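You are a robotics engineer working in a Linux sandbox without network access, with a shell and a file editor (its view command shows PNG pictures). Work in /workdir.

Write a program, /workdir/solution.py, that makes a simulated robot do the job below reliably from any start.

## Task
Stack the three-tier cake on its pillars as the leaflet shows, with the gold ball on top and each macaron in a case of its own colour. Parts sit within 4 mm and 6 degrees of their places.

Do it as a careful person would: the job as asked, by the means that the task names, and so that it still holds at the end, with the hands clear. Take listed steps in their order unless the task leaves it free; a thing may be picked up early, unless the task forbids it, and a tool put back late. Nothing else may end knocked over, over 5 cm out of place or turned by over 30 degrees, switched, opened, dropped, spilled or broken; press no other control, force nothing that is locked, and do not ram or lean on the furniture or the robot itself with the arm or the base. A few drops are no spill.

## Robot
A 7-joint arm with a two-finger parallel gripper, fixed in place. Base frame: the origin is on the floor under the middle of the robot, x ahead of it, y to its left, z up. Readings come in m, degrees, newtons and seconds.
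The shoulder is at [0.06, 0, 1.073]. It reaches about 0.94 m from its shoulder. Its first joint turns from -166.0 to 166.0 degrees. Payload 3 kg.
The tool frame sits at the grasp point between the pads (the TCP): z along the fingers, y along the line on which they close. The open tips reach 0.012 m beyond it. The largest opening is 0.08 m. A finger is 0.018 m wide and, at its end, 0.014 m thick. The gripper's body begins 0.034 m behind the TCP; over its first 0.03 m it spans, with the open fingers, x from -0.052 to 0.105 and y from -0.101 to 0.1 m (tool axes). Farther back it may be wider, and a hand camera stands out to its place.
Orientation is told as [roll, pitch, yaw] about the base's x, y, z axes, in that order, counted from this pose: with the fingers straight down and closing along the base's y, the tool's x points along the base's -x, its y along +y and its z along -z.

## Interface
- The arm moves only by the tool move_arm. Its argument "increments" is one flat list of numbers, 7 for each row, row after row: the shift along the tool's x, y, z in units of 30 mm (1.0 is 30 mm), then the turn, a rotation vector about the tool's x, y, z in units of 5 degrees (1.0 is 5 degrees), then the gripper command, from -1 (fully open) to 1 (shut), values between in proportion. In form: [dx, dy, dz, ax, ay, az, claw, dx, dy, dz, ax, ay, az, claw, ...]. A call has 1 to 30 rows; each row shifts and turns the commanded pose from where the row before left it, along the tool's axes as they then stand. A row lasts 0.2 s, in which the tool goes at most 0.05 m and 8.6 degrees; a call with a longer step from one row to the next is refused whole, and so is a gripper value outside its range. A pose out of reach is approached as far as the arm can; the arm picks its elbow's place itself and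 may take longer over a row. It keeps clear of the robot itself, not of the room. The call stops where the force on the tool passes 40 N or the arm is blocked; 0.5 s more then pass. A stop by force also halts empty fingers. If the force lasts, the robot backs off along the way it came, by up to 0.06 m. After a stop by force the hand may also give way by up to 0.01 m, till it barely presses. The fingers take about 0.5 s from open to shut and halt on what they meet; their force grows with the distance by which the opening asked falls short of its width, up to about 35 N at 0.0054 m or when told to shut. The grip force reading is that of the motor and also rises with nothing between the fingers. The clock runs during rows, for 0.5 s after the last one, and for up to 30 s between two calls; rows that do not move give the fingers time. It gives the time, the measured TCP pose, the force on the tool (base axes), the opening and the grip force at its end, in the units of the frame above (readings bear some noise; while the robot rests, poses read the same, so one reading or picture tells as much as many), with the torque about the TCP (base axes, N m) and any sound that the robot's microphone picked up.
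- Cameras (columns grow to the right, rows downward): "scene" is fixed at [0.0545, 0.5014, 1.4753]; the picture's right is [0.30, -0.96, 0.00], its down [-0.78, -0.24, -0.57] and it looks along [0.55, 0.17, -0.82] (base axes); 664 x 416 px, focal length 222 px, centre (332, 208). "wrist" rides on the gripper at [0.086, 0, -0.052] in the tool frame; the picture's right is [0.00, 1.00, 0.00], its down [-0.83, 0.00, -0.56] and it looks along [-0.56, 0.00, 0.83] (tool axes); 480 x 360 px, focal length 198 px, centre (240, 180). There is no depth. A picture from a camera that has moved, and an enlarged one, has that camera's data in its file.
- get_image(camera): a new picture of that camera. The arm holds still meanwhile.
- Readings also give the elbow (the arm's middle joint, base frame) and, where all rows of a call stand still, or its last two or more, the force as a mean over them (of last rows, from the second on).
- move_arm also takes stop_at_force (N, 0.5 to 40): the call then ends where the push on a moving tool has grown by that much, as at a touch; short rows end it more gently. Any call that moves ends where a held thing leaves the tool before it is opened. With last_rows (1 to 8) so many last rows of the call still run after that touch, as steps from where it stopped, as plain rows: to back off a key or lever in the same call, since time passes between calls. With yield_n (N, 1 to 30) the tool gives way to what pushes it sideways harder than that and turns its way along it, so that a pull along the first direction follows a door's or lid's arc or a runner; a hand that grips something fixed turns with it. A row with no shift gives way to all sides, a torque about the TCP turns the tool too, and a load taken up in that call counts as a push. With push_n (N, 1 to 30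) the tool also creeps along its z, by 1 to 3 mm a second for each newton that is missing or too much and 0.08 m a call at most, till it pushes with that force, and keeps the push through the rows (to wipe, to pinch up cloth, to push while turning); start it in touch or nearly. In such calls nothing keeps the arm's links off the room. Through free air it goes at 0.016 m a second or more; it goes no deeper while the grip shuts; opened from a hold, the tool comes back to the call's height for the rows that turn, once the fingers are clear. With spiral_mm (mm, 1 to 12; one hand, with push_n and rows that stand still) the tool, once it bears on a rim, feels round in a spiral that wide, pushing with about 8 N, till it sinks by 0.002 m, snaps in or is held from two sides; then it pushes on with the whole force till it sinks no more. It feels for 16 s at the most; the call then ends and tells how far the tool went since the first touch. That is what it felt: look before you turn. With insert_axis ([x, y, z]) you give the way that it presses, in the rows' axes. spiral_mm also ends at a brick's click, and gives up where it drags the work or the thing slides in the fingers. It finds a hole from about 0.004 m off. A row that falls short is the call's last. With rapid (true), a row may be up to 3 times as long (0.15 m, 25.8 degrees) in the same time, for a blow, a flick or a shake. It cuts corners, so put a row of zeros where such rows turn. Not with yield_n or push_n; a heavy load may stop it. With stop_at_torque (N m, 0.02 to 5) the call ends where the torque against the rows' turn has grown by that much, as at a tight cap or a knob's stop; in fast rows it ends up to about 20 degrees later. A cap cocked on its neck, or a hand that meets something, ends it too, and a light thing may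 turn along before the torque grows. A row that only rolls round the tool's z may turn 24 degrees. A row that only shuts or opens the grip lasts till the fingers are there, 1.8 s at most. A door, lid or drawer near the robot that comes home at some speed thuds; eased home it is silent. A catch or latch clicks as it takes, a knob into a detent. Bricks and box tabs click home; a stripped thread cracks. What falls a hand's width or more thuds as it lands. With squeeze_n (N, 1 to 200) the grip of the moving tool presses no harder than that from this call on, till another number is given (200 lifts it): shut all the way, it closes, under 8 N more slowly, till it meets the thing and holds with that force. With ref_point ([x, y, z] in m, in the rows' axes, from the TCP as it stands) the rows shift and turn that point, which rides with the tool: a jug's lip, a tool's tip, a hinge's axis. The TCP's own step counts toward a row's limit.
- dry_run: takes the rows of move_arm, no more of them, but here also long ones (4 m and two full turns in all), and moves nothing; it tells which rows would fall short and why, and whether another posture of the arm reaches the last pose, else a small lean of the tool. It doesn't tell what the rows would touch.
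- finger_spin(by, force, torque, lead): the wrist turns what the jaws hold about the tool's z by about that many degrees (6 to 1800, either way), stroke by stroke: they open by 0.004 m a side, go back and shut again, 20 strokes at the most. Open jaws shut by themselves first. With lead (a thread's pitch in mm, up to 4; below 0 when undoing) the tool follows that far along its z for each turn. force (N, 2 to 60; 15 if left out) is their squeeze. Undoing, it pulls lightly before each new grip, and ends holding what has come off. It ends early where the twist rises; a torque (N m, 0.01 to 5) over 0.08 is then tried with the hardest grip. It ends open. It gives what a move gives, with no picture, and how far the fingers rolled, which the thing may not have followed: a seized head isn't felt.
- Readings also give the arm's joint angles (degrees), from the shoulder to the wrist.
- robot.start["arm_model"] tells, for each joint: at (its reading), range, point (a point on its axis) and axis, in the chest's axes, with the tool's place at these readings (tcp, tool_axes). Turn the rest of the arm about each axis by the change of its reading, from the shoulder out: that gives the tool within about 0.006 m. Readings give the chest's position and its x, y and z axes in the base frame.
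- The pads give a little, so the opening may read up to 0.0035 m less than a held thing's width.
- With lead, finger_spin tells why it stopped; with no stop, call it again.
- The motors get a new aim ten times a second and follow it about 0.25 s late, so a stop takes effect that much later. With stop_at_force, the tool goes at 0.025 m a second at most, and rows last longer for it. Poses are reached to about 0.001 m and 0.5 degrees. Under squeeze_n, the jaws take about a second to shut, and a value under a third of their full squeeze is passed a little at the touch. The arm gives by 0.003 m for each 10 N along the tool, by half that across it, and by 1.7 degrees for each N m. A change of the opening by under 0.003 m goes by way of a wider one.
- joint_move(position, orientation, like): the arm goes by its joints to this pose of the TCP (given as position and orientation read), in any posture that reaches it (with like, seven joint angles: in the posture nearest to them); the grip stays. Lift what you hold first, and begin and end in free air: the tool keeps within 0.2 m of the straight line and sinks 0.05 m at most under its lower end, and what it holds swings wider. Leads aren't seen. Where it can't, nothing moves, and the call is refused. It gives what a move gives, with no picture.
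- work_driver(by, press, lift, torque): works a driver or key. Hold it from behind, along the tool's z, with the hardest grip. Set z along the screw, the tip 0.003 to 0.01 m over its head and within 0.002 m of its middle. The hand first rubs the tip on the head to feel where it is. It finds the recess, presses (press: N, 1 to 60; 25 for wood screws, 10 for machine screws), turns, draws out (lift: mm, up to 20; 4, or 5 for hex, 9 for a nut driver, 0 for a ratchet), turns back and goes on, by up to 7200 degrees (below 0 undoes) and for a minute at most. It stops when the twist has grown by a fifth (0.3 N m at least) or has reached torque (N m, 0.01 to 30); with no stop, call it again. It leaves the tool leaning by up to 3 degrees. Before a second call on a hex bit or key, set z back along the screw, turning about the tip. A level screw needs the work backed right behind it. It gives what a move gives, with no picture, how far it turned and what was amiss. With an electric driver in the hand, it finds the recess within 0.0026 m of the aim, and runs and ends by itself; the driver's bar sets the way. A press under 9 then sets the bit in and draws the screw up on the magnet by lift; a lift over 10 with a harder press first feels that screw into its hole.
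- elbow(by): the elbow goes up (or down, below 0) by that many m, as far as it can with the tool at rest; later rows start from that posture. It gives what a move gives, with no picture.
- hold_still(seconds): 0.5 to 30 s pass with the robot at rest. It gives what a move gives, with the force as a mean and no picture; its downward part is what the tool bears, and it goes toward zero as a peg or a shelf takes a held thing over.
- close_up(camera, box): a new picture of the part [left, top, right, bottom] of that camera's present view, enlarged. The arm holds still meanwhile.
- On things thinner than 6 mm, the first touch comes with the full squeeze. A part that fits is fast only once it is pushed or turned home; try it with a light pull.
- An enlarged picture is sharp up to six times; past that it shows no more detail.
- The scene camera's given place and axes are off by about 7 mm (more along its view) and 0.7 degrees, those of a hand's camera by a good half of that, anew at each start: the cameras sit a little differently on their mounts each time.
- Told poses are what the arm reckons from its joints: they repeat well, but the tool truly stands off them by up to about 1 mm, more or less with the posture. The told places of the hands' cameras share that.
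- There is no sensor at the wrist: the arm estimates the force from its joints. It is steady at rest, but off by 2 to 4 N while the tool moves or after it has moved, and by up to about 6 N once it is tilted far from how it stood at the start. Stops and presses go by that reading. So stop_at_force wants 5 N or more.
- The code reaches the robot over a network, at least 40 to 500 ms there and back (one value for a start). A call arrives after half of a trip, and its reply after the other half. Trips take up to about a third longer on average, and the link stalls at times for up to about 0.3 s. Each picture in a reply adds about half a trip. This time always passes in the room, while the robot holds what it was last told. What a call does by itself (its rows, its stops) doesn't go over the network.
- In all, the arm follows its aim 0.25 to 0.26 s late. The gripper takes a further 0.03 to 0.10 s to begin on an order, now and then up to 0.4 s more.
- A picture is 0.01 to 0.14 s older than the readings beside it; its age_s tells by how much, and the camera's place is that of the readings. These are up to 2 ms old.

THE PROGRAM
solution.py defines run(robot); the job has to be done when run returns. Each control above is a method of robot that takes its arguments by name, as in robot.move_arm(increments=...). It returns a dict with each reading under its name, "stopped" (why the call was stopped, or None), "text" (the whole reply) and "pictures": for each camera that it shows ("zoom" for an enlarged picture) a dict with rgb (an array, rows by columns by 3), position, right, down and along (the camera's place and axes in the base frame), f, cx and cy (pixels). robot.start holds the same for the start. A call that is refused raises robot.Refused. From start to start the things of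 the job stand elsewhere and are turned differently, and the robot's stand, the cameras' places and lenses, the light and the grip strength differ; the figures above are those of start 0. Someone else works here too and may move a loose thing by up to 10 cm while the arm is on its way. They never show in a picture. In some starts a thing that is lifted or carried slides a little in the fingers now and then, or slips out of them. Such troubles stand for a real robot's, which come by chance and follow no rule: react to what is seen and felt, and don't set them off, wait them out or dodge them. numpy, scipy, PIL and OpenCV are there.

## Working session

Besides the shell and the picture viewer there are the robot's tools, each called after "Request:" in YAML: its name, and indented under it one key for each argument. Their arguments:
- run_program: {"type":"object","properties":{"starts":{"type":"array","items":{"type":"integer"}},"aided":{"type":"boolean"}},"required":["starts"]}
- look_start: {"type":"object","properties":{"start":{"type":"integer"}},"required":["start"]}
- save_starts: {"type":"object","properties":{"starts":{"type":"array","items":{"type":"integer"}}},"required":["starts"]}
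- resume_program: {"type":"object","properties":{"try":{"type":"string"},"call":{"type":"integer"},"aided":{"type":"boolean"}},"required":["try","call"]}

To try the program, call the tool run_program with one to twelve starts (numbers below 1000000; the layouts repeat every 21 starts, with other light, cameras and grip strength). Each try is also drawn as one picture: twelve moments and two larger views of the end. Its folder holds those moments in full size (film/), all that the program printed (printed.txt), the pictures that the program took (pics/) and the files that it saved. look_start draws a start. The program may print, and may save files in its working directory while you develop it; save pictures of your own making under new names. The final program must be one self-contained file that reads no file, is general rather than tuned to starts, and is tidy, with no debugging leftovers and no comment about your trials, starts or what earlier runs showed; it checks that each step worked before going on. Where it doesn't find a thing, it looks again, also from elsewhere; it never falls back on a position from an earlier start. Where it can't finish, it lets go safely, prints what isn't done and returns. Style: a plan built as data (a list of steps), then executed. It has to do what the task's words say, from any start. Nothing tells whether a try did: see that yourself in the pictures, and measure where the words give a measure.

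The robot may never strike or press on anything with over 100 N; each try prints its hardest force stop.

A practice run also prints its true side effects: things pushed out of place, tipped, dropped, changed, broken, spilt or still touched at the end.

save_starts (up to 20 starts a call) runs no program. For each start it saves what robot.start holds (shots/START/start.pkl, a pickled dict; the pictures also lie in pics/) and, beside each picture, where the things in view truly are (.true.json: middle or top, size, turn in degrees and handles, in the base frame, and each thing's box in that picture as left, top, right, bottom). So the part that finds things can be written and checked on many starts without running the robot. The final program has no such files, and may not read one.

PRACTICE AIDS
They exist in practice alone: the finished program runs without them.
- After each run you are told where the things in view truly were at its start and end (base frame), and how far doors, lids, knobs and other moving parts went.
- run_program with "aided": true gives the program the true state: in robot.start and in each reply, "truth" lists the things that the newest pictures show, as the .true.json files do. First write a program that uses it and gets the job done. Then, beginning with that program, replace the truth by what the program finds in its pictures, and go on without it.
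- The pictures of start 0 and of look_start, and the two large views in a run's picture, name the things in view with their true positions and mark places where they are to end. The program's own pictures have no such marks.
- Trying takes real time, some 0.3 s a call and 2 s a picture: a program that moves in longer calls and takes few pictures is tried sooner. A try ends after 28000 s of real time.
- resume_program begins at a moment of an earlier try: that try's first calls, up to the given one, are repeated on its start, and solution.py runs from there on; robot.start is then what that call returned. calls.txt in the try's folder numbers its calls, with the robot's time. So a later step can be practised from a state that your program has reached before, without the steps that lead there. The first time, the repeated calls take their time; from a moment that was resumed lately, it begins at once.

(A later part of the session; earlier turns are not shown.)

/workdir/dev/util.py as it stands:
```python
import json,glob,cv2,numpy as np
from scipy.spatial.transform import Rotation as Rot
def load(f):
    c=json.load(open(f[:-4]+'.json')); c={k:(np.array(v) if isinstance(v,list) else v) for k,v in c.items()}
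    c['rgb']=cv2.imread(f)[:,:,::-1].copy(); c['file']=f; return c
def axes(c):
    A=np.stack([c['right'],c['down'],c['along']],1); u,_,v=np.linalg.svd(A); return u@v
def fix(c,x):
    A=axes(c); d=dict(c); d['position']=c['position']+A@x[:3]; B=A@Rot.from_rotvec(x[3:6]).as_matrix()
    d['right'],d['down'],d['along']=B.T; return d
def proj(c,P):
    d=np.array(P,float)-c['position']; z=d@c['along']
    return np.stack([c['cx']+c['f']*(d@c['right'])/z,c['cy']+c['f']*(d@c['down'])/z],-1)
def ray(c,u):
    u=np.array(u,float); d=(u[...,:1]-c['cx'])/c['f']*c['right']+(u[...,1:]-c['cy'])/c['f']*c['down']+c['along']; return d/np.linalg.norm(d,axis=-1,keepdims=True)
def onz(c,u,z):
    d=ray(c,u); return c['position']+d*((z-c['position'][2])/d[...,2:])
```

```bash
cd /workdir; cat src/40_find.py src/50_scene.py
```

```text
# ----------------------------------------------------------------------------------------- finders

def chart_below(view, height, step=0.002):
    """A map of what a view shows steeply enough."""
    drop = view.pose.p[2] - height
    return Map(flat(view.pose.p) + height * Z, min(1.2 * drop + 0.03, 0.55), step)


def spot_cake(view, counter):
    """Where a large blue disc stands on gold, roughly."""
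    chart = Map(flat(SHOULDER) + (counter + 0.05) * Z, 1.0, 0.005)
    blue, shown = chart.draw(view, "blue")
    gold = chart.draw(view, "gold")[0] * shown
    score = np.minimum(chart.mean(blue * shown > 0.5, 0, 0.08), 1.5 * chart.mean(gold > 0.5, 0.095, 0.16))
    return [flat(p) + counter * Z for p, _ in chart.peaks([score], 0.22, 0.3, 1)]


def spot_sockets(tier, view, chart, least=0.45):
    """Poses at which a tier's four dark sockets show on a map at the height of its top."""
    light, shown = chart.draw(view, "light")
    inner, outer = tier.ring
    darkness = np.tanh(2 * (chart.mean(light, inner, outer + 0.002) - chart.mean(light, 0, inner - 0.003))) * shown
    darkness = cv2.GaussianBlur(np.sqrt(np.maximum(darkness, 0)), (0, 0), 0.0012 / chart.step)
    yaws = range(0, 90, 3)
    scores = [np.prod([chart.fetched(darkness, turn(Z, yaw) @ socket) for socket in tier.sockets], axis=0) ** 0.5
              for yaw in yaws]
    return [upright(p - tier.height * Z, yaws[k]) for p, k in chart.peaks(scores, least, 0.08, 2)]


def spot_discs(view, colour, height, radius, cake):
    """Where patches of a colour and size lie off the cake board."""
    chart = chart_below(view, height)
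    tint = np.prod(chart.draw(view, colour), axis=0) * (np.linalg.norm(flat(chart.points - cake.p), axis=2) > BOTTOM.BOARD + 0.004)
    score = chart.mean(tint, 0, radius) - 2.4 * chart.mean(tint, 1.7 * radius + 0.01, 1.7 * radius + 0.018)
    return [p for p, _ in chart.peaks([score], 0.3, 2.6 * radius, 16)]


def spot_slate(view, counter):
    """Points of the counter that something flat and dark covers."""
    chart = chart_below(view, counter, 0.01)
    light, shown = chart.draw(view, "light")
    return chart.points[chart.mean((light < -0.4) * shown * (chart.draw(view, "blue")[0] < 0.3), 0, 0.025) > 0.8]


def spot_rack(view, counter):
    chart = chart_below(view, counter + 0.025, 0.004)
    wood = np.prod(chart.draw(view, "wood"), axis=0)
    length, width, _ = np.subtract(RACK.HIGH, RACK.LOW)
    yaws = range(0, 180, 4)
    scores = [2.2 * chart.bar(wood, yaw, length, width) - 2.0 * chart.bar(wood, yaw, length + 0.04, width + 0.04) for yaw in yaws]
    return [upright(flat(p) + counter * Z, yaws[k]) for p, k in chart.peaks(scores, 0.25, 0.15, 2)]


def measure_rack(view, guess, solids):
    """The rack's pose, turned so that its row of gold pillars is where the picture has it."""
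    gauge = Gauge(RACK, [view], solids)
    start = gauge.search(guess, (span(9, 3), span(9, 3), [0], [0], [0], span(6, 2)), 0.003)
    pose, support = gauge.fit(guess, (10, 10, 0, 0, 0, 6), start=start)

    def gold_row(candidate):
        tops = np.array([(candidate @ place)(z * Z) for shape, place in RACK.stock() if shape is SHORT for z in (0.07, 0.08, 0.09)])
        return view.sample("yellow", view.project(tops)).mean()

    return max((pose, pose @ spin(180)), key=gold_row), support


def measure_loose(shape, views, guess, solids, reach=0.009):
    """Measures a part that rests near a guessed pose."""
    gauge, shifts = Gauge(shape, views, solids), span(reach * 1e3, 1.5)
    start = gauge.search(guess, (shifts, shifts, [0], [0], [0], [0]), 0.0015)
    if isinstance(shape, Tier):
        return gauge.fit(guess, (10, 10, 1, 0.7, 0.7, 4 * (len(shape.sockets) > 1)), start=start)
    return gauge.fit(guess, (10, 10, 2.5, 5, 5, 5), start=start)


def measure_ball(views, centre, solids):
    """Measures a ball that lies on its stick, whichever way that points."""
    axes = turn(Y, 74.0)
    guess, gauge = Pose(centre - axes @ BALL.middle, axes), Gauge(BALL, views, solids)
    poses = [guess.turned(turn(Z, yaw), centre) for yaw in range(0, 360, 20)]
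    starts = [gauge.search(pose, (span(4, 2), span(4, 2), [0], [0], [0], span(10, 2.5)), 0.0015) for pose in poses]
    ranked = sorted((gauge.changed(pose, start) for pose, start in zip(poses, starts)), key=gauge.contrast)
    return max((gauge.fit(pose, (10, 10, 2.5, 4, 4, 8)) for pose in ranked[-2:]), key=lambda found: found[1])


def measure_feet(tier, views, pose, solids):
    """The tier's pose, turned to where low views show its feet."""
    gauge = Gauge(Feet(tier), views, solids)
    guess = max((pose @ spin(yaw) for yaw in np.arange(-45, 45, 2.0)), key=lambda p: gauge.contrast(p, 0.001))
    seen, support = gauge.fit(guess, (0.7, 0.7, 0.5, 0, 0, 3), (0.0015, 0.0008))
    return pose @ spin(seen.yaw - pose.yaw), support


def landmarks(views):
    """Points in space of the features that two views share."""
    sift, seen, points = cv2.SIFT_create(1500, contrastThreshold=0.015), [], [np.zeros((0, 3))]
    for view in views:
        grey, free = (cv2.resize(np.uint8(image), None, fx=2, fy=2, interpolation=cv2.INTER_CUBIC)
                      for image in (view.rgb.mean(axis=2), view.channel("free")))
        keys, marks = sift.detectAndCompute(grey, free)
        if len(keys) > 10:
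            seen.append((view.pose.p, view.ray((np.array([key.pt for key in keys]) - 0.5) / 2), marks))
    for (a, rays_a, marks_a), (b, rays_b, marks_b) in itertools.combinations(seen, 2):
        pairs = np.array([(m.queryIdx, m.trainIdx) for m, n in cv2.BFMatcher().knnMatch(marks_a, marks_b, k=2)
                          if m.distance < 0.8 * n.distance], int).reshape(-1, 2)
        u, v = rays_a[pairs[:, 0]], rays_b[pairs[:, 1]]
        normal = np.cross(u, v)
        size = np.maximum(np.sum(normal * normal, axis=1), 1e-9)
        s, t = (np.sum(np.cross(b - a, ray) * normal, axis=1) / size for ray in (v, u))
        p, q = a + s[:, None] * u, b + t[:, None] * v
        points.append(((p + q) / 2)[(np.linalg.norm(p - q, axis=1) < 0.003) & (size > 0.02) & (s > 0.1) & (t > 0.1)])
    return np.vstack(points)


def find_leaflet(views, cake):
    """The pose of the steep, printed sheet behind the cake, or None."""
    points = landmarks(views)
    points = points[(points[:, 2] > cake.p[2] + 0.025) & (np.linalg.norm(flat(points - cake.p), axis=1) > 0.17)]
    if len(points) < 40:
        return None
    a, b, c = points[np.random.default_rng(0).integers(len(points), size=(3, 1500))]
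    normals = unit(np.cross(b - a, c - a))
    on_plane = np.abs(normals @ points.T - np.sum(normals * a, axis=1)[:, None]) < 0.004
    points = points[on_plane[np.argmax(on_plane.sum(axis=1) * (np.linalg.norm(flat(normals), axis=1) > 0.6))]]
    if len(points) < 40:
        return None
    middle = points.mean(axis=0)
    normal = np.linalg.svd(points - middle, full_matrices=False)[2][2]
    normal = normal * np.sign(normal @ (SHOULDER - middle))
    along = unit(np.cross(Z, normal))
    up = np.cross(normal, along)
    guess = Pose(middle - up * (middle[2] - cake.p[2]) / up[2], np.column_stack([along, up, normal]))
    gauge = Gauge(LEAFLET, views, frame=guess.R)
    return gauge.changed(guess, gauge.search(guess, (span(120, 2), [0], [0], [0], [0], [0]), 0.004))


def find_brink(views, solids, origin, yaws, stretch):
    """The clearest edge of the counter that has one of these directions, some way out from a point on the counter."""
    found = []
    for yaw, distance in itertools.product(yaws, (0.2, 0.35, 0.5)):
        guess = upright(origin - distance * heading(yaw + 90), yaw)
        gauge = Gauge(Brink(*stretch), views, solids, guess.R)
        turns = span(8, 1) if len(yaws) > 1 else [0]
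        found.append(gauge.changed(guess, gauge.search(guess, ([0], span(80, 4), [0], [0], [0], turns), 0.006)))
    best = max(found, key=lambda pose: gauge.contrast(pose, 0.006))
    pose, support = Gauge(gauge.shape, views, solids, best.R).fit(best, (0, 6, 0, 0, 0, len(yaws) > 1), (0.008, 0.004))
    return pose if support > 0.4 else None


def calibrate(lens, views, cake):
    """Finds how the hand camera sits, and with it the bottom tier, from views of the sockets."""
    traces, clear = [], 0
    for view in views:
        gauge = Gauge(SOCKETS, [view])
        for rough in spot_sockets(BOTTOM, view, Map(cake(BOTTOM.height * Z), 0.1, 0.001), 0.2)[:1]:
            rough = upright(rough.p, cake.yaw + wrap(rough.yaw - cake.yaw, 90))
            seen, support = gauge.fit(rough, (9, 9, 9, 1, 1, 3), (0.002, 0.0012, 0.0007))
            if support > 0.7:
                traces, clear = traces + [(edge, trace(edge, seen, 0.0006)) for edge in gauge.edges(seen)], clear + 1
    if clear < 4:
        raise Trouble("the bottom tier's sockets aren't clear in the pictures")

    def apply(values):
        lens.mount = Pose(values[:3] / 1e3, turn(values[3:6]))
        return upright(cake.p + values[6:9] / 1e3, cake.yaw + values[9])

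    doubt, values = np.array([4, 4, 6, 0.4, 0.4, 0.4, 50, 50, 50, 10]), np.zeros(10)
    for near in (5.0, 0.4):
        values = least_squares(lambda v: np.r_[misses(apply(v), traces), 0.3 * v / doubt], values,
                               loss="soft_l1", f_scale=near).x
    if np.median(np.abs(misses(apply(values), traces))) > 0.4:
        raise Trouble("the views of the bottom tier disagree")
    return apply(values)


def counter_colour(view, centre):
    points = np.vstack([circle(radius, 0.0, 120) for radius in np.arange(0.165, 0.25, 0.01)]) + centre
    pixels = view.project(points)
    u, v = pixels[view.shows(pixels)].round().astype(int).T
    colours = view.rgb[v, u]
    colours = colours[colours.sum(axis=1) > np.percentile(colours.sum(axis=1), 35)]
    return np.float32(np.median(colours, axis=0))


def read_cases(view, cake):
    """The colour of each of the six cases and its place on the bottom tier; yellow is what is neither pink nor teal."""
    def tints(first):
        places = BOTTOM.CASE_CIRCLE * heading(first + 60.0 * np.arange(6)) + BOTTOM.CASE_FLOOR * Z
        pixels = view.project(cake(places[:, None] + circle(0.012, 0.0, 12)))
        return places, np.array([view.sample(colour, pixels).mean(axis=1) for colour in ("pink", "teal")])

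    places, shares = max((tints(first) for first in (15.0, 45.0)), key=lambda found: found[1].sum())
    colours = [("pink", "teal")[share.argmax()] if share.max() > 0.3 else "yellow" for share in shares.T]
    if any(colours.count(colour) != 2 for colour in MACARONS):
        raise Trouble("the cases' colours aren't clear")
    return list(zip(colours, places))


# ------------------------------------------------------------------------------------------- scene

class Scene:
    """What stands where. The first of the built and of the racked things carries the others."""

    def __init__(self, start):
        self.counter = USUAL_COUNTER_HEIGHT
        self.fixtures = [Drum(Pose(start["pictures"]["scene"]["position"]), 0.05, -0.02, 0.3)]
        self.built, self.racked, self.loose = [], [], []
        self.front = self.side = None
        self.covered = []

    @property
    def cake(self):
        return self.built[0].pose

    def tier(self, shape):
        return next(thing for thing in self.built if thing.shape is shape)

    def solids(self, *without):
        return self.fixtures + solids_of(thing for thing in self.built + self.racked + self.loose if thing not in without)

    def above_counter(self, points):
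        """Distances from the counter, which ends at its front edge once that is known."""
        height = points[..., 2] - self.counter
        return signed_distance(np.array([height, -self.front.inverse(points)[..., 1]])) if self.front else height

    def free_spots(self, thing, keep_off=()):
        """Some places on the counter, well apart, where a part can be put down; the near, roomy and well reached first."""
        chart = Map(self.cake.p, 0.6, 0.01)
        spots = chart.points
        room = clearance(spots[:, :, None] + 0.01 * Z, self.solids(thing) + self.covered + list(keep_off), 0.2) - thing.shape.size
        inside = np.minimum(self.front.inverse(spots)[..., 1], self.side.inverse(spots)[..., 1])
        way, reach = (np.linalg.norm(flat(spots - point), axis=2) for point in (thing.middle, SHOULDER))
        scores = 2 - 0.4 * way - np.abs(reach - 0.55) + 4 * np.minimum(room, 0.07) + 2 * np.minimum(inside, 0.11)
        return [spot for spot, _ in chart.peaks([scores * (room > 0.012) * (inside > 0.06) * (inside < 0.4)], 0.0, 0.07, 5)]

    def parts(self, shape):
        return [thing for thing in self.racked + self.loose if thing.shape is shape]

    def forget(self, thing):
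        for group in (self.built, self.racked, self.loose):
            if thing in group:
                group.remove(thing)

    @staticmethod
    def carry(group, pose):
        change = pose @ group[0].pose.inverse
        for thing in group:
            thing.pose = change @ thing.pose

    def note_edges(self, views):
        """The counter's edge toward the robot, its end on the left of the cake, and where it is covered."""
        cake, solids = self.cake.p, self.solids()
        self.front = find_brink(views, solids, cake, azimuth(cake) - 90 + span(45, 15), (-0.5, 0.5))
        if self.front:
            self.side = find_brink(views, solids, self.front(self.front.inverse(cake) * X), [self.front.yaw - 90], (-0.25, -0.01))
        if not self.side:
            raise Trouble("the counter's edges aren't clear in the pictures")
        dark = np.unique(np.round(np.vstack([spot_slate(view, self.counter) for view in views]) / 0.02), axis=0) * 0.02
        self.covered = [Drum(Pose(p), 0.02, -0.02, 0.02) for p in dark if min(e.inverse(p)[1] for e in (self.front, self.side)) > 0.02]

    def note_rack(self, view):
        solids = self.fixtures + solids_of(self.built)
        for guess in spot_rack(view, self.counter):
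            corners = guess(box_skin(*zip(RACK.LOW, RACK.HIGH), 1.0))
            if view.shows(view.project(corners)).all() and apart(guess.p, self.cake.p) > BOTTOM.BOARD + 0.03:
                pose, support = measure_rack(view, guess, solids)
                if support > 0.5 and self.racked:
                    self.carry(self.racked, pose)
                elif support > 0.5:
                    self.racked = [Thing(RACK, pose)] + [Thing(shape, pose @ place) for shape, place in RACK.stock()]

    def sightings(self, view):
        """The parts on the counter that a view shows."""
        solids = self.fixtures + solids_of(self.built + self.racked)

        def free(point):
            return apart(point, SHOULDER) < 0.98 and not hidden(point[None], view.pose.p, solids, 0.005)[0]

        def spots(colour, height, radius):
            return [flat(p) + self.counter * Z for p in spot_discs(view, colour, self.counter + height, radius, self.cake) if free(p)]

        found = [(MIDDLE, *measure_loose(MIDDLE, [view], pose, solids), 0.33)
                 for pose in spot_sockets(MIDDLE, view, chart_below(view, self.counter + MIDDLE.height)) if free(pose(MIDDLE.middle))]
        found += [(TOP, *measure_loose(TOP, [view], upright(p), solids, 0.015), 0.45) for p in spots("blue", 0.05, 0.03)]
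        for colour, shape in MACARONS.items():
            found += [(shape, *measure_loose(shape, [view], upright(p), solids), 0.33) for p in spots(colour, 0.018, 0.013)]
        found += [(BALL, *measure_ball([view], p + BALL.RADIUS * Z, solids), 0.7) for p in spots("gold", BALL.RADIUS, 0.011)]
        return [Thing(shape, pose) for shape, pose, support, least in sorted(found, key=lambda entry: entry[3] - entry[2])
                if support > least and view.shows(view.project(pose(shape.skin))).mean() > 0.85]

    def gone(self, thing, view):
        """Whether a view shows a thing's place plainly, but not the thing."""
        points, solids = thing.pose(thing.shape.skin), self.solids(thing)
        in_plain_view = (angle_between(view.pose.p - thing.middle, Z) < 40 and view.shows(view.project(points)).all()
                         and hidden(points, view.pose.p, solids).mean() < 0.3)
        return in_plain_view and Gauge(thing.shape, [view], solids).fit(thing.pose, (2, 2, 2, 2, 2, 2))[1] < 0.4

    def note(self, view):
        """Brings the loose things and the rack up to date with a view; where two would overlap, the larger or newer counts."""
        self.note_rack(view)
        things = self.sightings(view) + [thing for thing in self.loose if not self.gone(thing, view)]
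        self.loose = []
        for thing in sorted(things, key=lambda thing: not isinstance(thing.shape, Tier)):
            if clearance(thing.middle[None], solids_of(self.racked[:1] + self.loose)) > 0.006:
                self.loose.append(thing)
```

```bash
cd /workdir; cat src/70_job.py
```

```text
# -------------------------------------------------------------------------------------------- plan

@dataclass(frozen=True)
class Step:
    """Put a part on a tier: its seat is in that tier's frame, and it sinks into the seat by the depth."""
    label: str
    shape: Shape
    base: Tier
    seat: Pose
    depth: float


def make_plan(cases):
    """The leaflet's steps in their order."""
    long_depth, short_depth, cup_depth, stick_depth = 0.060, 0.048, 0.016, 0.040
    return [
        *(Step(f"{colour} macaron into case {k}", MACARONS[colour], BOTTOM, Pose(place), 0.006)
          for k, (colour, place) in enumerate(cases, 1)),
        *(Step(f"long pillar {k} into the bottom tier", LONG, BOTTOM, Pose(socket - long_depth * Z), long_depth)
          for k, socket in enumerate(BOTTOM.sockets, 1)),
        Step("middle tier onto the long pillars", MIDDLE, BOTTOM,
             Pose((BOTTOM.height - long_depth + LONG.length - cup_depth) * Z), cup_depth),
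        *(Step(f"short pillar {k} into the middle tier", SHORT, MIDDLE, Pose(socket - short_depth * Z), short_depth)
          for k, socket in enumerate(MIDDLE.sockets, 1)),
        Step("top tier onto the short pillars", TOP, MIDDLE,
             Pose((MIDDLE.height - short_depth + SHORT.length - cup_depth) * Z), cup_depth),
        Step("gold ball into the top tier", BALL, TOP, Pose((TOP.height - stick_depth) * Z), stick_depth),
    ]


# --------------------------------------------------------------------------------------------- job

class Job:
    ATTEMPTS = 6

    def __init__(self, robot):
        self.robot, self.scene = robot, Scene(robot.start)
        self.hand = Hand(robot, self.scene)
        self.arm, self.portrait = self.hand.arm, None

    # Finding things

    def view_from_above(self, point, height=0.46):
        """A wide view from over a point, or from as near to it as the arm gets."""
        direction = azimuth(point)
        self.hand.travel_to_any([
            camera_at(flat(SHOULDER) + radius * heading(direction) + (self.scene.counter + height) * Z, hand_axes(direction, 18))
            for radius in np.clip(apart(point, SHOULDER), 0.3, 0.62) - np.array([0.0, 0.05, 0.1])])
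        return self.hand.picture()

    def cake_guesses(self):
        for picture in self.robot.start["pictures"].values():
            yield from spot_cake(View(picture, Lens(np.median(picture["rgb"].reshape(-1, 3), axis=0))), self.scene.counter)
        for direction in (0, 45, 90, -45, -90):
            yield from spot_cake(self.view_from_above(SHOULDER + 0.5 * heading(direction)), self.scene.counter)

    def find_cake(self):
        """The bottom tier's rough pose, and an enlarged view of it from above."""
        for guess in self.cake_guesses():
            view = self.view_from_above(guess)
            for centre in spot_cake(view, self.scene.counter):
                self.hand.lens.white = counter_colour(view, centre)
                view = self.hand.close_up(Thing(BOTTOM, Pose(centre)))
                for pose in spot_sockets(BOTTOM, view, Map(centre + BOTTOM.height * Z, 0.12, 0.001), 0.25):
                    return pose, view
        raise Trouble("the bottom tier isn't in sight")

    def socket_views(self, cake):
        views = []
        for spin, pitch, back, height in ((0, 30, 0.0, 0.26), (0, -12, 0.22, 0.26), (0, 0, 0.09, 0.125), (-85, 10, 0.1, 0.26),
                                          (-85, 0, 0.08, 0.125), (90, 10, 0.1, 0.26), (90, 0, 0.08, 0.125), (170, 0, 0.12, 0.2)):
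            yaw = azimuth(cake.p) + spin
            try:
                self.hand.travel(camera_at(cake((BOTTOM.height + height) * Z) - back * heading(yaw), hand_axes(yaw, pitch)))
            except NoWay:
                continue
            views.append(self.hand.close_up(Thing(SOCKETS, cake)))
        return views

    def survey(self):
        """Calibrates the camera, notes what stands where, and gives the cases."""
        scene = self.scene
        cake, overhead = self.find_cake()
        scene.built = [Thing(BOTTOM, cake)]
        scene.built[0].pose = calibrate(self.hand.lens, self.socket_views(cake), cake)
        scene.counter = scene.cake.p[2]
        outward = heading(azimuth(scene.cake.p))
        views = [self.view_from_above(scene.cake.p + left * np.cross(Z, outward) + beyond * outward)
                 for left, beyond in ((0.28, 0.0), (0.1, 0.08), (-0.1, 0.08), (-0.27, 0.1), (-0.38, -0.08))]
        leaflet = find_leaflet(views, scene.cake)
        scene.fixtures += LEAFLET.solids(leaflet) if leaflet else []
        for note, view in itertools.product((scene.note_rack, scene.note), views):
            note(view)
        scene.note_edges(views)
        return read_cases(overhead, scene.cake)

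    def search(self, shape):
        """Looks over the counter, beginning near the hand, till a part of this shape is in sight."""
        around = azimuth(self.scene.cake.p)
        points = [SHOULDER + radius * heading(around + turn_by) for radius, step in ((0.62, 20), (0.4, 30))
                  for turn_by in span(60, step)]
        while points and not self.scene.parts(shape):
            points.sort(key=lambda point: -apart(point, self.arm.pose.p))
            try:
                self.scene.note(self.view_from_above(points.pop(), 0.4))
            except NoWay:
                continue
        if not self.scene.parts(shape):
            raise Trouble(f"no {shape.name} is in sight")

    def remeasure(self, thing, views, least=0.5):
        """Corrects a loose part's pose, and tells whether the last view still shows it there."""
        solids = self.scene.solids(thing)
        pose, _ = measure_loose(thing.shape, views, thing.pose, solids, 0.0045)
        if Gauge(thing.shape, views[-1:], solids).fit(pose, (1, 1, 1, 1, 1, 1), (0.0012,))[1] < least:
            return False
        thing.pose = pose
        return True

    def locate(self, shape):
        """A part of this shape, measured from close by, and the view of it."""
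        for _ in range(6):
            self.search(shape)
            guess = min(self.scene.parts(shape), key=lambda thing: apart(thing.middle, SHOULDER))
            self.hand.look_at(guess, 0.16 + shape.size)
            self.scene.note(self.hand.picture())
            for thing in self.scene.parts(shape):
                if apart(thing.middle, guess.middle) < 0.02:
                    view = self.hand.close_up(thing)
                    if self.remeasure(thing, [view]):
                        if shape is TOP:
                            self.find_feet(thing)
                        return thing, view
                    self.scene.forget(thing)
        raise Trouble(f"no {shape.name} is clear in the pictures")

    def find_feet(self, thing):
        """Turns the top tier's pose to where its feet are; only low views show them."""
        views = []
        for _ in range(3):
            self.hand.look_at(thing, 0.2, 76.0, views[-1].pose.p if views else None)
            views.append(self.hand.close_up(thing))
            thing.pose, support = measure_feet(thing.shape, views, thing.pose, self.scene.solids(thing))
            if support > 0.5 and len(views) > 1:
                return
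        raise Trouble("the top tier's feet aren't clear in the pictures")

    def track(self, base, view):
        """Corrects the pose of a tier of the cake by a view taken over it."""
        solids = self.scene.solids(base) + (self.hand.load.solids if self.hand.held else [])
        pose, support = Gauge(base.shape, [view], solids).fit(base.pose, (2.5, 2.5, 0.5, 0.2, 0.2, 1.0))
        return pose if support > 0.5 else base.pose

    # Picking up

    def grip_costs(self, grips, shape, poses, solids):
        """The cost of each grip (second axis) on a part in each pose (first axis) and at each of its turns (third axis)."""
        hands = [variant @ grip.pose for pose in poses for grip in grips for variant in shape.variants(pose)]
        return self.hand.rate(hands, grips[0].opening, solids).reshape(len(poses), len(grips), -1) + [[grip.risk] for grip in grips]

    def pair_costs(self, grips, shape, poses, targets, solids):
        """Like grip_costs, with the cost of putting the part in the handiest of the targets added."""
        there = self.grip_costs(grips, shape, targets, solids).min(axis=(0, 2))
        return self.grip_costs(grips, shape, poses, solids) + there[:, None]

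    def choose_grips(self, thing, grips, targets):
        """The grips, best first, by which a part can be taken and put in one of the target poses."""
        costs = self.pair_costs(grips, thing.shape, [thing.pose], targets, self.scene.solids(thing)).ravel()
        grips = thing.shape.all_of(grips)
        return [grips[k] for k in cheapest(costs + 0.5 * self.hand.detour([thing.pose @ grip.pose for grip in grips]), 6)]

    def reach_for(self, thing, view, grips):
        """Brings the open fingers round a part in one of the grips, looking once more on the way, and gives that grip."""
        shape, arm = thing.shape, self.arm

        def before(grip, height):
            return (thing.pose @ grip.pose.shifted(grip.lead_in)).shifted(height * thing.way_out)

        grip = grips[self.hand.travel_to_any([before(grip, shape.hover) for grip in grips])]
        arm.set_opening(grip.opening, squeeze_n=200)
        if not self.remeasure(thing, [view, self.hand.close_up(thing)], 0.4):
            raise Trouble("it is no longer where it was")
        arm.move([before(grip, shape.hover)])
        arm.feel_to(before(grip, 0.0))
        if isinstance(shape, UpperTier):
            arm.move([before(grip, 0.0)], rest=2)
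            view = self.hand.picture()
            if Gauge(shape, [view]).fit(thing.pose, (1, 1, 1, 1, 1, 1), (0.0015,))[1] < 0.4:
                raise Trouble("it is no longer where it was")
            self.portrait = Portrait(view, shape, thing.pose)
            arm.feel_to(thing.pose @ grip.pose, 0.01)
        return grip

    def grasp(self, thing, view, grips):
        """Takes hold of a part; a rim is first taken softly and raised a little, so that the plate stays level."""
        arm, grip = self.arm, self.reach_for(thing, view, grips)
        in_hand = Thing(thing.shape, arm.pose.inverse @ thing.pose)
        if grip.lean:
            arm.set_opening(0.0, squeeze_n=7)
            arm.move([arm.aim.shifted(0.002 * Z)], 0.02, rest=1)
        arm.squeeze(grip.squeeze)
        if not -0.006 < arm.opening - grip.width < 0.005:
            raise Trouble("the fingers didn't close on it")
        self.scene.forget(thing)
        self.hand.held, self.hand.grip, arm.held_width = in_hand, grip, arm.opening

    def pick_up(self, thing, view, grips):
        self.grasp(thing, view, grips)
        self.arm.move([self.arm.aim.shifted(0.012 * thing.way_out)], 0.03)
        self.arm.move([self.arm.aim.shifted(0.033 * thing.way_out)], 0.06, rest=2)
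        self.measure_held()

    def measure_held(self):
        """Corrects the pose of the part in the hand."""
        held, view = self.hand.held, self.hand.close_up(self.hand.load)
        gauge, guess = Gauge(held.shape, [view], frame=view.tool.R, pivot=held.pose.inverse.p), self.hand.load.pose
        if isinstance(held.shape, UpperTier):
            pose, support = self.portrait.fit(gauge, guess)
        else:
            pose, support = gauge.fit(guess, held.shape.play)
            slid = gauge.changed(guess, gauge.search(guess, held.shape.slides, 0.001))
            other, other_support = gauge.fit(slid, held.shape.play)
            pose, support = (other, other_support) if other_support > support + 0.05 else (pose, support)
        if support > 0.45:
            held.pose = self.arm.pose.inverse @ pose

    # Putting down

    def hover_over(self, targets, height):
        """Takes the held part over the handiest of some poses and their turns, and gives that pose."""
        held = self.hand.held
        targets = [variant for target in targets for variant in held.shape.variants(target)]
        hands = [target @ held.pose.inverse for target in targets]
        order = cheapest(self.hand.rate(hands, self.hand.grip.release, self.scene.solids()) + 0.3 * self.hand.detour(hands), 5)
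        return targets[order[self.hand.travel_to_any([hands[k].shifted(height * Z) for k in order])]]

    def lower(self, target, depth):
        """Lowers the held part till it is in the target pose or meets something, and tells whether it is there."""
        arm, shape, goal = self.arm, self.hand.held.shape, target @ self.hand.held.pose.inverse
        arm.move([goal.shifted(max(arm.aim.p[2] - goal.p[2], depth + 0.008) * Z)], 0.06)
        if arm.touch(goal.shifted((depth + 0.004) * Z), 7.0):
            return False
        if depth < 0.02:
            arm.touch(goal.shifted(-0.002 * Z), 7.0, 0.01)
            return arm.pose.p[2] - goal.p[2] < max(0.003, 0.3 * depth)
        arm.touch(goal.shifted((depth - 0.014) * Z), 7.0, 0.012)
        if arm.pose.p[2] - goal.p[2] > depth - 0.009:
            return False
        arm.set_opening(0.0, squeeze_n=4)
        arm.touch(goal, 7.0)
        return True

    def let_go(self):
        """Opens the fingers round the held part, draws them off, and gives the part."""
        arm, thing, grip = self.arm, self.hand.load, self.hand.grip
        self.hand.held, arm.held_width = None, 0.0
        outward = unit(flat(arm.aim.p - thing.pose.p)) * bool(grip.lean)
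        if grip.lean:
            arm.squeeze(3)
            lean = np.degrees(np.arcsin(-arm.aim.axis @ outward))
            arm.move([arm.aim.turned(turn(np.cross(Z, outward), grip.lean - lean), arm.aim(0.004 * Z))], 0.03)
        arm.set_opening(grip.release, 0.0015 * outward)
        arm.move([arm.aim.shifted(thing.pose.R @ grip.lead_in + 0.001 * Z)], 0.02)
        arm.move([arm.aim.shifted(0.012 * Z)], 0.04)
        arm.move([arm.aim.shifted(min(thing.shape.hover, CEILING - arm.aim.p[2]) * Z)], 0.1)
        arm.set_opening(FULL_OPENING)
        return thing

    def put_down(self, places):
        """Leaves the held part on the counter in one of the poses."""
        place = self.hover_over(places, 0.03)
        self.measure_held()
        self.lower(place, 0.006)
        self.scene.loose.append(self.let_go())

    # Moving parts on the counter

    def move_on_counter(self, thing, view, seat, turns, keep_off=()):
        """Puts a part down where, and turned so that, a grip that can seat it is possible."""
        shape, solids = thing.shape, self.scene.solids(thing)
        places = [upright(spot, yaw) @ shape.resting for spot in self.scene.free_spots(thing, keep_off) for yaw in turns]
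        costs = self.pair_costs(shape.grips, shape, places, [seat], solids).min(axis=(1, 2)) + np.linspace(0, 1, len(places))
        places = [places[k] for k in cheapest(costs, 8)]
        if not places:
            raise Trouble(f"there is no room to put the {shape.name} down")
        self.pick_up(thing, view, self.choose_grips(thing, shape.spare_grips, places))
        self.put_down(places)

    def plan_slide(self, thing, seat, solids):
        """A pose in which a tier overhangs the counter, and a rim grip that draws it there past the solids; or None."""
        front, start, shape = self.scene.front, thing.pose, thing.shape

        def lane_is_free(spot):
            room = clearance(np.linspace(start.p, spot, 20)[:, None] + 0.01 * Z, solids, 0.15) - shape.rim
            return room.min() > min(0.012, room[0] - 0.001) and self.scene.side.inverse(spot)[1] > shape.rim

        spots = [front([along, OVERHANG, 0.0]) for along in front.inverse(start.p)[0] + span(0.24, 0.015)]
        places = [upright(spot, start.yaw + by) for spot in spots if lane_is_free(spot) for by in span(75, 7.5)]
        if not places:
            return None
        costs = self.pair_costs(shape.grips, shape, places, [seat], solids).min(axis=(1, 2))
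        costs += [6 * apart(place.p, seat.p) + place.gap(start)[1] / 90 for place in places]
        grips, plans, totals = shape.all_of(shape.spare_grips), [], []
        for k in cheapest(costs, 24):
            stages = [start.toward(places[k], share) for share in np.linspace(0, 1, 7)]
            way = places[k].p - start.p - 0.03 * front.R[:, 1]
            for grip in grips:
                askew = max(angle_between(flat(stage.R @ grip.pose.p), way) for stage in stages[::6])
                if askew < 60:
                    plans.append((places[k], grip))
                    totals.append(costs[k] + np.square(askew / 40)
                                  + self.hand.rate([stage @ grip.pose for stage in stages], grip.opening, solids).max())
        return next((plans[k] for k in cheapest(totals, 1)), None)

    def slide(self, thing, view, place, grip):
        """Draws a tier over the counter by its rim."""
        self.grasp(thing, view, [grip])
        for stage in (thing.pose.toward(place, 0.7), place):
            hand = (stage @ self.hand.held.pose.inverse).p
            turned = turn(Z, stage.yaw - self.hand.load.pose.yaw) @ self.arm.aim.R
            self.arm.move([Pose([*hand[:2], self.arm.aim.p[2]], turned)], 0.05, rest=2)
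            self.measure_held()
        self.arm.move([self.arm.aim.shifted(-0.002 * Z)], 0.02)
        self.scene.loose.append(self.let_go())

    def bring_to_edge(self, thing, view, seat):
        """Slides a heavy tier to the counter's edge, where a finger gets under it, or first clears its way there."""
        scene = self.scene
        plan = self.plan_slide(thing, seat, scene.solids(thing))
        if plan:
            return self.slide(thing, view, *plan)
        plan, others = self.plan_slide(thing, seat, scene.solids(*scene.loose)), [t for t in scene.loose if t is not thing]
        if not plan or not others:
            raise Trouble("it has no free way to the counter's edge")
        stages = [thing.pose.toward(plan[0], share) for share in np.linspace(0, 1, 12)]
        lane = solids_of(Thing(thing.shape, stage) for stage in stages)
        lane += [Block(stage @ plan[1].pose, (-0.025, -0.1, -0.08), (0.025, 0.1, 0.0)) for stage in stages]
        other, view = self.locate(min(others, key=lambda other: clearance(other.middle[None], lane, 1.0)).shape)
        self.move_on_counter(other, view, seat.shifted(0.1 * Z), [other.pose.yaw], lane)

    # Seating

    def place(self, step):
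        """Puts the held part into its seat, feeling round for it if it meets an edge."""
        base, height = self.scene.tier(step.base), step.depth + step.shape.headroom
        seat = base.pose.inverse @ self.hover_over([base.pose @ step.seat], height)
        for nudge in np.vstack([np.zeros((2, 3)), circle(0.002, 0.0, 6)]):
            self.measure_held()
            target = (self.track(base, self.hand.close_up(base)) @ seat).shifted(nudge)
            if self.lower(target, step.depth):
                return self.let_go()
            self.arm.move([self.arm.aim.shifted(0.005 * Z), (target @ self.hand.held.pose.inverse).shifted(height * Z)], 0.06, rest=2)
        raise Trouble("it doesn't go into its seat")

    def check(self, step, thing):
        """Looks from up to three sides whether a part that was let go sits in its seat."""
        shape, seat = step.shape, self.scene.tier(step.base).pose @ step.seat
        self.scene.built.append(thing)
        views = [self.hand.close_up(thing)]
        for _ in range(2):
            self.hand.look_at(thing, 0.14 + shape.size, 45.0, views[-1].pose.p)
            views.append(self.hand.close_up(thing))
            pose, support = Gauge(shape, views, self.scene.solids(thing)).fit(thing.pose, (3, 3, 3, 3, 3, 2))
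            if support > 0.4:
                thing.pose = pose
                if np.abs(seat.inverse(thing.middle) - shape.middle).max() < 0.0035 and pose.lean < 5:
                    return
        self.scene.forget(thing)
        self.scene.loose.append(thing)
        raise Trouble("it doesn't sit right")

    def fetch(self, step):
        """Picks a part up in a grip that can seat it; where there is none, the part is moved first."""
        seat = self.scene.tier(step.base).pose @ step.seat
        for _ in range(5):
            thing, view = self.locate(step.shape)
            grips = self.choose_grips(thing, step.shape.grips, [seat])
            if grips:
                return self.pick_up(thing, view, grips)
            if step.shape is MIDDLE:
                self.bring_to_edge(thing, view, seat)
            else:
                self.move_on_counter(thing, view, seat, range(0, 360, 30))
        raise Trouble("there is no way to grip it")

    def do(self, step):
        if not self.hand.held:
            self.fetch(step)
        self.check(step, self.place(step))

    def recover(self, trouble):
        if isinstance(trouble, Slipped):
            self.hand.held, self.arm.held_width = None, 0.0
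        if not self.hand.held:
            self.arm.set_opening(self.arm.opening + 0.004)
            self.arm.follow([self.arm.aim.shifted(min(0.06, CEILING - self.arm.aim.p[2]) * Z)], 0.06)
            self.arm.set_opening(FULL_OPENING)


def run(robot):
    job = Job(robot)
    plan = make_plan(job.survey())
    for step in plan:
        for _ in range(3):
            try:
                job.do(step)
                break
            except Trouble as reason:
                print(f"{step.label}: {reason}")
                job.recover(reason)
        else:
            if job.hand.held or step.shape not in MACARONS.values():
                return
```

```bash
cd /workdir; cat dev/build.sh dev/trailer.py dev/off.py dev/ed.py dev/t_plan.py; ls runs
```

```text
#!/bin/bash
# build.sh [extra dev files...]
cd /workdir; cat src/*.py "$@" > solution.py; python3 -m py_compile solution.py && wc -l solution.py

# ======== dev logging ========
import time as _time, traceback as _tb, pickle as _pk
_LOG=open('log.txt','w'); _S={'truth':{}, 'n':0,'t':0}
np.set_printoptions(precision=1,suppress=True,linewidth=200)
_REC={'truth':[],'items':[]}
_vi=View.__init__
def _vinit(self,*a,**k): _vi(self,*a,**k); self.n=len(_REC['truth'])-1
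View.__init__=_vinit
def _p(p): return (p.p.copy(),p.R.copy())
def _snap(h):
    sc=h.scene; g=lambda G:[(t.shape.name,_p(t.pose)) for t in G]
    return dict(counter=sc.counter,fixtures=[(type(f).__name__,dict(f.__dict__)) for f in sc.fixtures],built=g(sc.built),racked=g(sc.racked),loose=g(sc.loose),held=g([h.held]) if h.held else None,aim=_p(h.arm.aim),pose=_p(h.arm.pose),opening=h.arm.opening,white=h.lens.white,mount=_p(h.lens.mount),front=sc.front and _p(sc.front),side=sc.side and _p(sc.side),n=_S['n'],pic=len(_REC['truth'])-1)
def _ser(x):
    if isinstance(x,View): return ('view',x.n,x.opening)
    if isinstance(x,Pose): return ('pose',_p(x))
    if isinstance(x,Thing): return ('thing',x.shape.name,_p(x.pose))
    if isinstance(x,Shape): return ('shape',x.name)
    if isinstance(x,Grip): return ('grip',_p(x.pose))
    if isinstance(x,(Drum,Block)): return ('solid',)
    if isinstance(x,Step): return ('step',x.label)
    if isinstance(x,(list,tuple)): return [_ser(y) for y in x]
    return x
def _log(*a): print(f"[{_S['n']} p{len(_REC['truth'])-1}]",*a,file=_LOG,flush=True)
def _f(p): return f"{p.p*1e3} yaw {p.yaw:.1f} lean {p.lean:.1f}"
def _h(p): return f"{p.p*1e3} r {apart(p.p,SHOULDER):.2f} q {Postures([p]).angles[0].round()[[0,4,5,6]]} lean {angle_between(p.axis,-Z):.0f}"
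def _err(shape,pose):
    nm=shape.name.replace('gold ','chocolate '); c=pose(.036*Z) if shape is BALL else pose(shape.middle)
    T=[t for t in _S.get('now',[]) if t['name']==nm]
    if not T: return 'no truth'
    t=min(T,key=lambda t:np.linalg.norm(np.array(t['centre'])-c))
    return f"err {(c-t['centre'])*1e3} tilt {pose.lean:.1f}/{t['tilt']}"+(f" dyaw {wrap(pose.yaw-t['yaw']-45,90):.1f}" if isinstance(shape,Tier) else '')
class _Spy:
    def __init__(s,r): s._r=r; s.start=r.start; s.Refused=r.Refused
    def __getattr__(s,k):
        f=getattr(s._r,k)
        def g(**kw):
            r=f(**kw); _S['n']+=1; _S['t']=r.get('time_s',_S['t'])
            if r.get('pictures'): _S['now']=r.get('truth',[]); _REC['truth'].append(_S['now'])
            if r.get('stopped'): _log('   stopped:',str(r['stopped'])[:110],r.get('ft_force'))
            snd=[l for l in r.get('text','').split('\n') if 'sound' in l.lower() or 'heard' in l.lower()]
            if snd and k!='dry_run': _log('   ',snd)
            if k=='dry_run' and 'would fall short' in r: _log('   dry:',r['text'][:200].replace('\n',' | '))
            _S['last']=r; _S['g']=r.get('grip_force',_S.get('g'))
            return r
        return g
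def _wrap(cls,name,after):
    f=getattr(cls,name)
    def g(self,*a,**k):
        t=_time.process_time()
        h=getattr(self,'hand',self); item=dict(name=name,args=_ser(a),before=_snap(h))
        try: r=f(self,*a,**k)
        except Trouble as e:
            _log(name,'TROUBLE',type(e).__name__,e); item['trouble']=str(e); _REC['items'].append(item); raise
        if name!='travel': item.update(result=_ser(r),after=_snap(h),args_after=_ser(a)); _REC['items'].append(item)
        m=after(self,r,*a,**k)
        if m: _log(name,m,f'({_time.process_time()-t:.1f})')
        return r
    setattr(cls,name,g)
_fit=Gauge.fit
def _gfit(self,*a,**k):
    r=_fit(self,*a,**k); _S.setdefault('sup',[]).append(round(r[1],2)); return r
Gauge.fit=_gfit
_pf=Portrait.fit
def _pfit(self,*a):
    r=_pf(self,*a); _S['sup'].append(round(r[1],2)); return r
Portrait.fit=_pfit
_wrap(Job,'survey',lambda s,r:f"cake {_f(s.scene.cake)} mount {s.hand.lens.mount.p*1e3} loose {sorted(t.shape.name[:4] for t in s.scene.loose)} racked {len(s.scene.racked)} fixtures {len(s.scene.fixtures)}")
_wrap(Job,'remeasure',lambda s,r,t,*a,**k:f"{t.shape.name} {r} {_S['sup'][-2:]} {_err(t.shape,t.pose)}")
_wrap(Job,'find_feet',lambda s,r,t:f"{_S['sup'][-2:]} {_err(t.shape,t.pose)}")
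_wrap(Job,'choose_grips',lambda s,r,t,*a:f"{len(r)} {_h(t.pose@r[0].pose) if r else ''}")
_wrap(Job,'reach_for',lambda s,r,t,*a:f"{_S['sup'][-1]} F {s.arm.force}" if isinstance(t.shape,Tier) else None)
_wrap(Job,'measure_held',lambda s,r:f"{_S['sup'][-2:]} open {s.arm.opening*1e3:.1f} g{_S.get('g')} in hand {s.hand.held.middle*1e3} axis {np.degrees(np.arcsin(s.hand.held.pose.axis[:2]))} {_err(s.hand.held.shape,s.hand.load.pose)}")
_wrap(Job,'track',lambda s,r,b,v:f"{_S['sup'][-1]} moved {(r.p-b.pose.p)*1e3} {r.yaw-b.pose.yaw:.1f}")
_wrap(Job,'lower',lambda s,r,t,d:f"{r} off {(s.hand.load.pose.p-t.p)*1e3} F {s.arm.force} hand {_h(s.arm.pose)}")
_wrap(Job,'check',lambda s,r,st,t:f"{_S['sup'][-1]} off seat {((s.scene.tier(st.base).pose@st.seat).inverse(t.middle)-t.shape.middle)*1e3} {_err(t.shape,t.pose)}")
_wrap(Job,'plan_slide',lambda s,r,t,*a:f"from {s.scene.front.inverse(t.pose.p)*1e3} yaw {t.pose.yaw:.0f} to "+(f"{s.scene.front.inverse(r[0].p)*1e3} yaw {r[0].yaw:.0f} grip {bearing(t.pose.R@r[1].pose.p)+45:.0f}" if r else 'None'))
_wrap(Job,'slide',lambda s,r,t,v,p,g:f"off {(s.scene.loose[-1].pose.p-p.p)*1e3} {s.scene.loose[-1].pose.yaw-p.yaw:.1f}")
_wrap(Job,'put_down',lambda s,r,p:f"{s.scene.loose[-1].shape.name} {s.scene.front.inverse(s.scene.loose[-1].middle)*1e3}")
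_wrap(Job,'grasp',lambda s,r,t,*a:f"{_h(s.arm.pose)} real q {_S['last'].get('joint angles')} open {s.arm.opening*1e3:.1f}" if isinstance(t.shape,Tier) or t.shape is BALL else None)
_wrap(Hand,'travel',lambda *a,**k:None)
_wrap(Job,'locate',lambda *a,**k:None)
_wrap(Job,'let_go',lambda s,r:' '.join(f"{t['centre']} t{t['tilt']}" for t in _S['last'].get('truth',[]) if t['name']==r.shape.name.replace('gold ','chocolate ') and np.linalg.norm(t['centre']-r.middle)<.03))
_do=Job.do
def _jdo(self,step):
    _log('==',step.label)
    try: return _do(self,step)
    except Trouble as e: _log('TROUBLE',type(e).__name__,e); raise
Job.do=_jdo
_run=run
def run(robot):
    t=_time.time()
    try: _run(_Spy(robot))
    except Exception: print(_tb.format_exc()[-900:]); _log(_tb.format_exc())
    _REC['start']={k:v for k,v in robot.start.items() if k!='pictures'}; _pk.dump(_REC,open('rec.pkl','wb'))
    _log('end real',round(_time.time()-t),'cpu',round(_time.process_time()))
import sys,glob,json,time,pickle; sys.path.insert(0,'/workdir/dev')
for f in sorted(glob.glob('/workdir/src/[1-8]*.py')): exec(compile(open(f).read(),f,'exec'))
import util
from mont import mont
np.set_printoptions(precision=4,suppress=True,linewidth=170)
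def truth0(s): return json.load(open(f'/workdir/shots/{s}/pics/000_scene.true.json'))['things']
def canvas(view,scale=1): return cv2.resize(np.uint8(view.rgb[:,:,::-1]),None,fx=scale,fy=scale,interpolation=cv2.INTER_CUBIC)
def overlay(view,shape,pose,scale=1,col=(0,255,0),im=None,solids=()):
    if im is None: im=canvas(view,scale)
    for e in Gauge(shape,[view],solids).edges(pose):
        for u in view.project(pose(e.points)): cv2.circle(im,tuple(np.int32(((u+.5)*scale-.5)*8)),5,col,-1,cv2.LINE_AA,3)
    return im
def survey_views(s):
    cal=pickle.load(open('/workdir/dev/cals.pkl','rb'))[s]
    lens=Lens(cal[2]); lens.mount=Pose(cal[0],cal[1])
    fs=sorted(glob.glob(f'/workdir/runs/009_start{s}/pics/*.png'))
    V=[View(util.load(f),lens,.08) for f in fs[1:]]
    return V,upright(cal[3],cal[4])

SHAPES={s.name:s for s in [*MACARONS.values(),LONG,SHORT,BOTTOM,SOCKETS,MIDDLE,TOP,BALL,RACK]}
class Rec:
    def __init__(s,d):
        s.d=d; r=pickle.load(open(d+'/rec.pkl','rb')); s.items=r['items']; s.truth=r['truth']; s.start=r.get('start')
        s.files=[f for f in sorted(glob.glob(d+'/pics/*.png'),key=lambda f:int(f.split('/')[-1].split('_')[0])) if not f.split('/')[-1].startswith('000')]
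    def lens(s,snap):
        l=Lens(snap['white']); l.mount=Pose(*snap['mount']); return l
    def view(s,n,snap,opening=None): return View(util.load(s.files[n]),s.lens(snap),snap['opening'] if opening is None else opening)
    def un(s,x,snap):
        if isinstance(x,list): return [s.un(y,snap) for y in x]
        if isinstance(x,tuple):
            if x[0]=='view': return s.view(x[1],snap,x[2])
            if x[0]=='pose': return Pose(*x[1])
            if x[0]=='thing': return Thing(SHAPES[x[1]],Pose(*x[2]))
            if x[0]=='shape': return SHAPES[x[1]]
        return x
    def scene(s,snap):
        sc=Scene.__new__(Scene); sc.counter=snap['counter']; sc.fixtures=[]; sc.covered=[]
        for k,d in snap['fixtures']:
            f=globals()[k].__new__(globals()[k]); f.__dict__.update(d); sc.fixtures.append(f)
        for g in ('built','racked','loose'): setattr(sc,g,[Thing(SHAPES[n],Pose(*p)) for n,p in snap[g]])
        sc.front,sc.side=(snap.get(k) and Pose(*snap[k]) for k in ('front','side'))
        return sc
    def true(s,n,shape,near):
        T=[t for t in s.truth[n] if t['name']==shape.name.replace('gold ','chocolate ')]
        return min(T,key=lambda t:np.linalg.norm(np.array(t['centre'])-near)) if T else None
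def sheet(ims,cols,out='/tmp/m.png',scale=1):
    ims=[cv2.resize(i,None,fx=scale,fy=scale,interpolation=cv2.INTER_AREA) for i in ims]
    while len(ims)%cols: ims.append(ims[0]*0)
    cv2.imwrite(out,np.vstack([np.hstack(ims[i:i+cols]) for i in range(0,len(ims),cols)]))
np.set_printoptions(precision=0,suppress=True)
class RB:
    def __init__(s,st): s.start=st
def mk(R,sn,s):
    job=Job(RB(pickle.load(open(f'shots/{s}/start.pkl','rb')))); job.scene=job.hand.scene=R.scene(sn)
    job.arm.aim=Pose(*sn['aim']); job.arm.pose=Pose(*sn['pose']); job.arm.opening=sn['opening']
    if sn['held']: job.hand.held=Thing(SHAPES[sn['held'][0][0]],Pose(*sn['held'][0][1]))
    job.hand.lens=R.lens(sn)
    return job
def sub(f,a,b):
    import glob
    f=glob.glob(f'/workdir/src/{f}*')[0] if f[0].isdigit() else '/workdir/'+f
    s=open(f).read(); assert s.count(a)==1,(f,a,s.count(a)); open(f,'w').write(s.replace(a,b))
def between(f,a,b,new):
    "replace from the start of a up to (not including) b"
    import glob
    f=glob.glob(f'/workdir/src/{f}*')[0] if f[0].isdigit() else '/workdir/'+f
    s=open(f).read(); assert s.count(a)==1,(f,a,s.count(a)); i=s.index(a); j=s.index(b,i+1) if b else len(s)
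    open(f,'w').write(s[:i]+new+s[j:])
exec(open('/workdir/dev/off.py').read())
np.set_printoptions(precision=0,suppress=True)
class RB:
    def __init__(s,st): s.start=st
for s in range(10):
    R=Rec(f'runs/012_start{s}'); it=[i for i in R.items if i['name']=='survey'][0]; sn=it['after']; sc=R.scene(sn); cake=sc.cake
    V=[R.view(n,sn) for n in range(sn['pic']-4,sn['pic']+1)]
    sc.note_edges(V)
    job=Job(RB(pickle.load(open(f'shots/{s}/start.pkl','rb')))); job.scene=job.hand.scene=sc
    plan=make_plan([('pink',BOTTOM.CASE_CIRCLE*heading(15+60.*k)+.012*Z) for k in range(6)])
    sc.loose=[t for t in sc.loose if not isinstance(t.shape,Macaron)]
    sc.built+=[Thing(p.shape,cake@p.seat) for p in plan[:10]]
    seat=cake@plan[10].seat; mid=sc.parts(MIDDLE)[0]; top=sc.parts(TOP)[0]
    C=upright(cake.p,-45).inverse
    t=time.time(); out=[f'{s} mid {C(mid.pose.p)[:2]*1e3} top {C(top.pose.p)[:2]*1e3}']
    job.locate=lambda sh:(sc.parts(sh)[0],None)
    def pk(th,v,g): out.append(f'grips {len(g)}'); job.th=th
    def pd(pl): job.th.pose=pl[0]; out.append(f'{job.th.shape.name[:4]}->{C(job.th.middle)[:2]*1e3}')
    def sl(th,v,pl,g):
        out.append(f'drag {bearing(C.R@th.pose.R@g.pose.p):.0f} to {C(pl.p)[:2]*1e3} turn {wrap(pl.yaw-th.pose.yaw):.0f} q {Postures([pl@g.pose]).angles[0][3:6]}'); th.pose=pl
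    job.pick_up=pk; job.put_down=pd; job.slide=sl
    try: job.fetch(plan[10])
    except Trouble as e: out.append(str(e))
    print(*out,round(time.time()-t))
    ball=sc.parts(BALL)
    if ball:
        t=time.time(); sc.racked=sc.racked[:1]
        sc.loose=ball; b=ball[0]; m=Thing(MIDDLE,seat); tp=Thing(TOP,seat@plan[15].seat); sc.built+=[m,tp]
        out=[f'   ball {C(b.middle)[:2]*1e3}']
        try: job.fetch(plan[16])
        except Trouble as e: out.append(str(e))
        print(*out,round(time.time()-t))
002_start3
003_start3
004_start0
005_start0
006_start0
006_start3
007_start3
008_start0
009_start0
009_start1
009_start2
009_start3
009_start4
009_start5
009_start6
009_start7
009_start8
009_start9
010_start3
011_start0
011_start5
012_start0
012_start1
012_start2
012_start3
012_start4
012_start5
012_start6
012_start7
012_start8
012_start9
013_start0
013_start3
013_start5
014_start3
014_start5
015_start0
015_start1
015_start3
015_start5
015_start7
015_start8
016_start1
016_start7
017_start0
017_start1
017_start3
017_start4
017_start7
017_start9
018_start0
```

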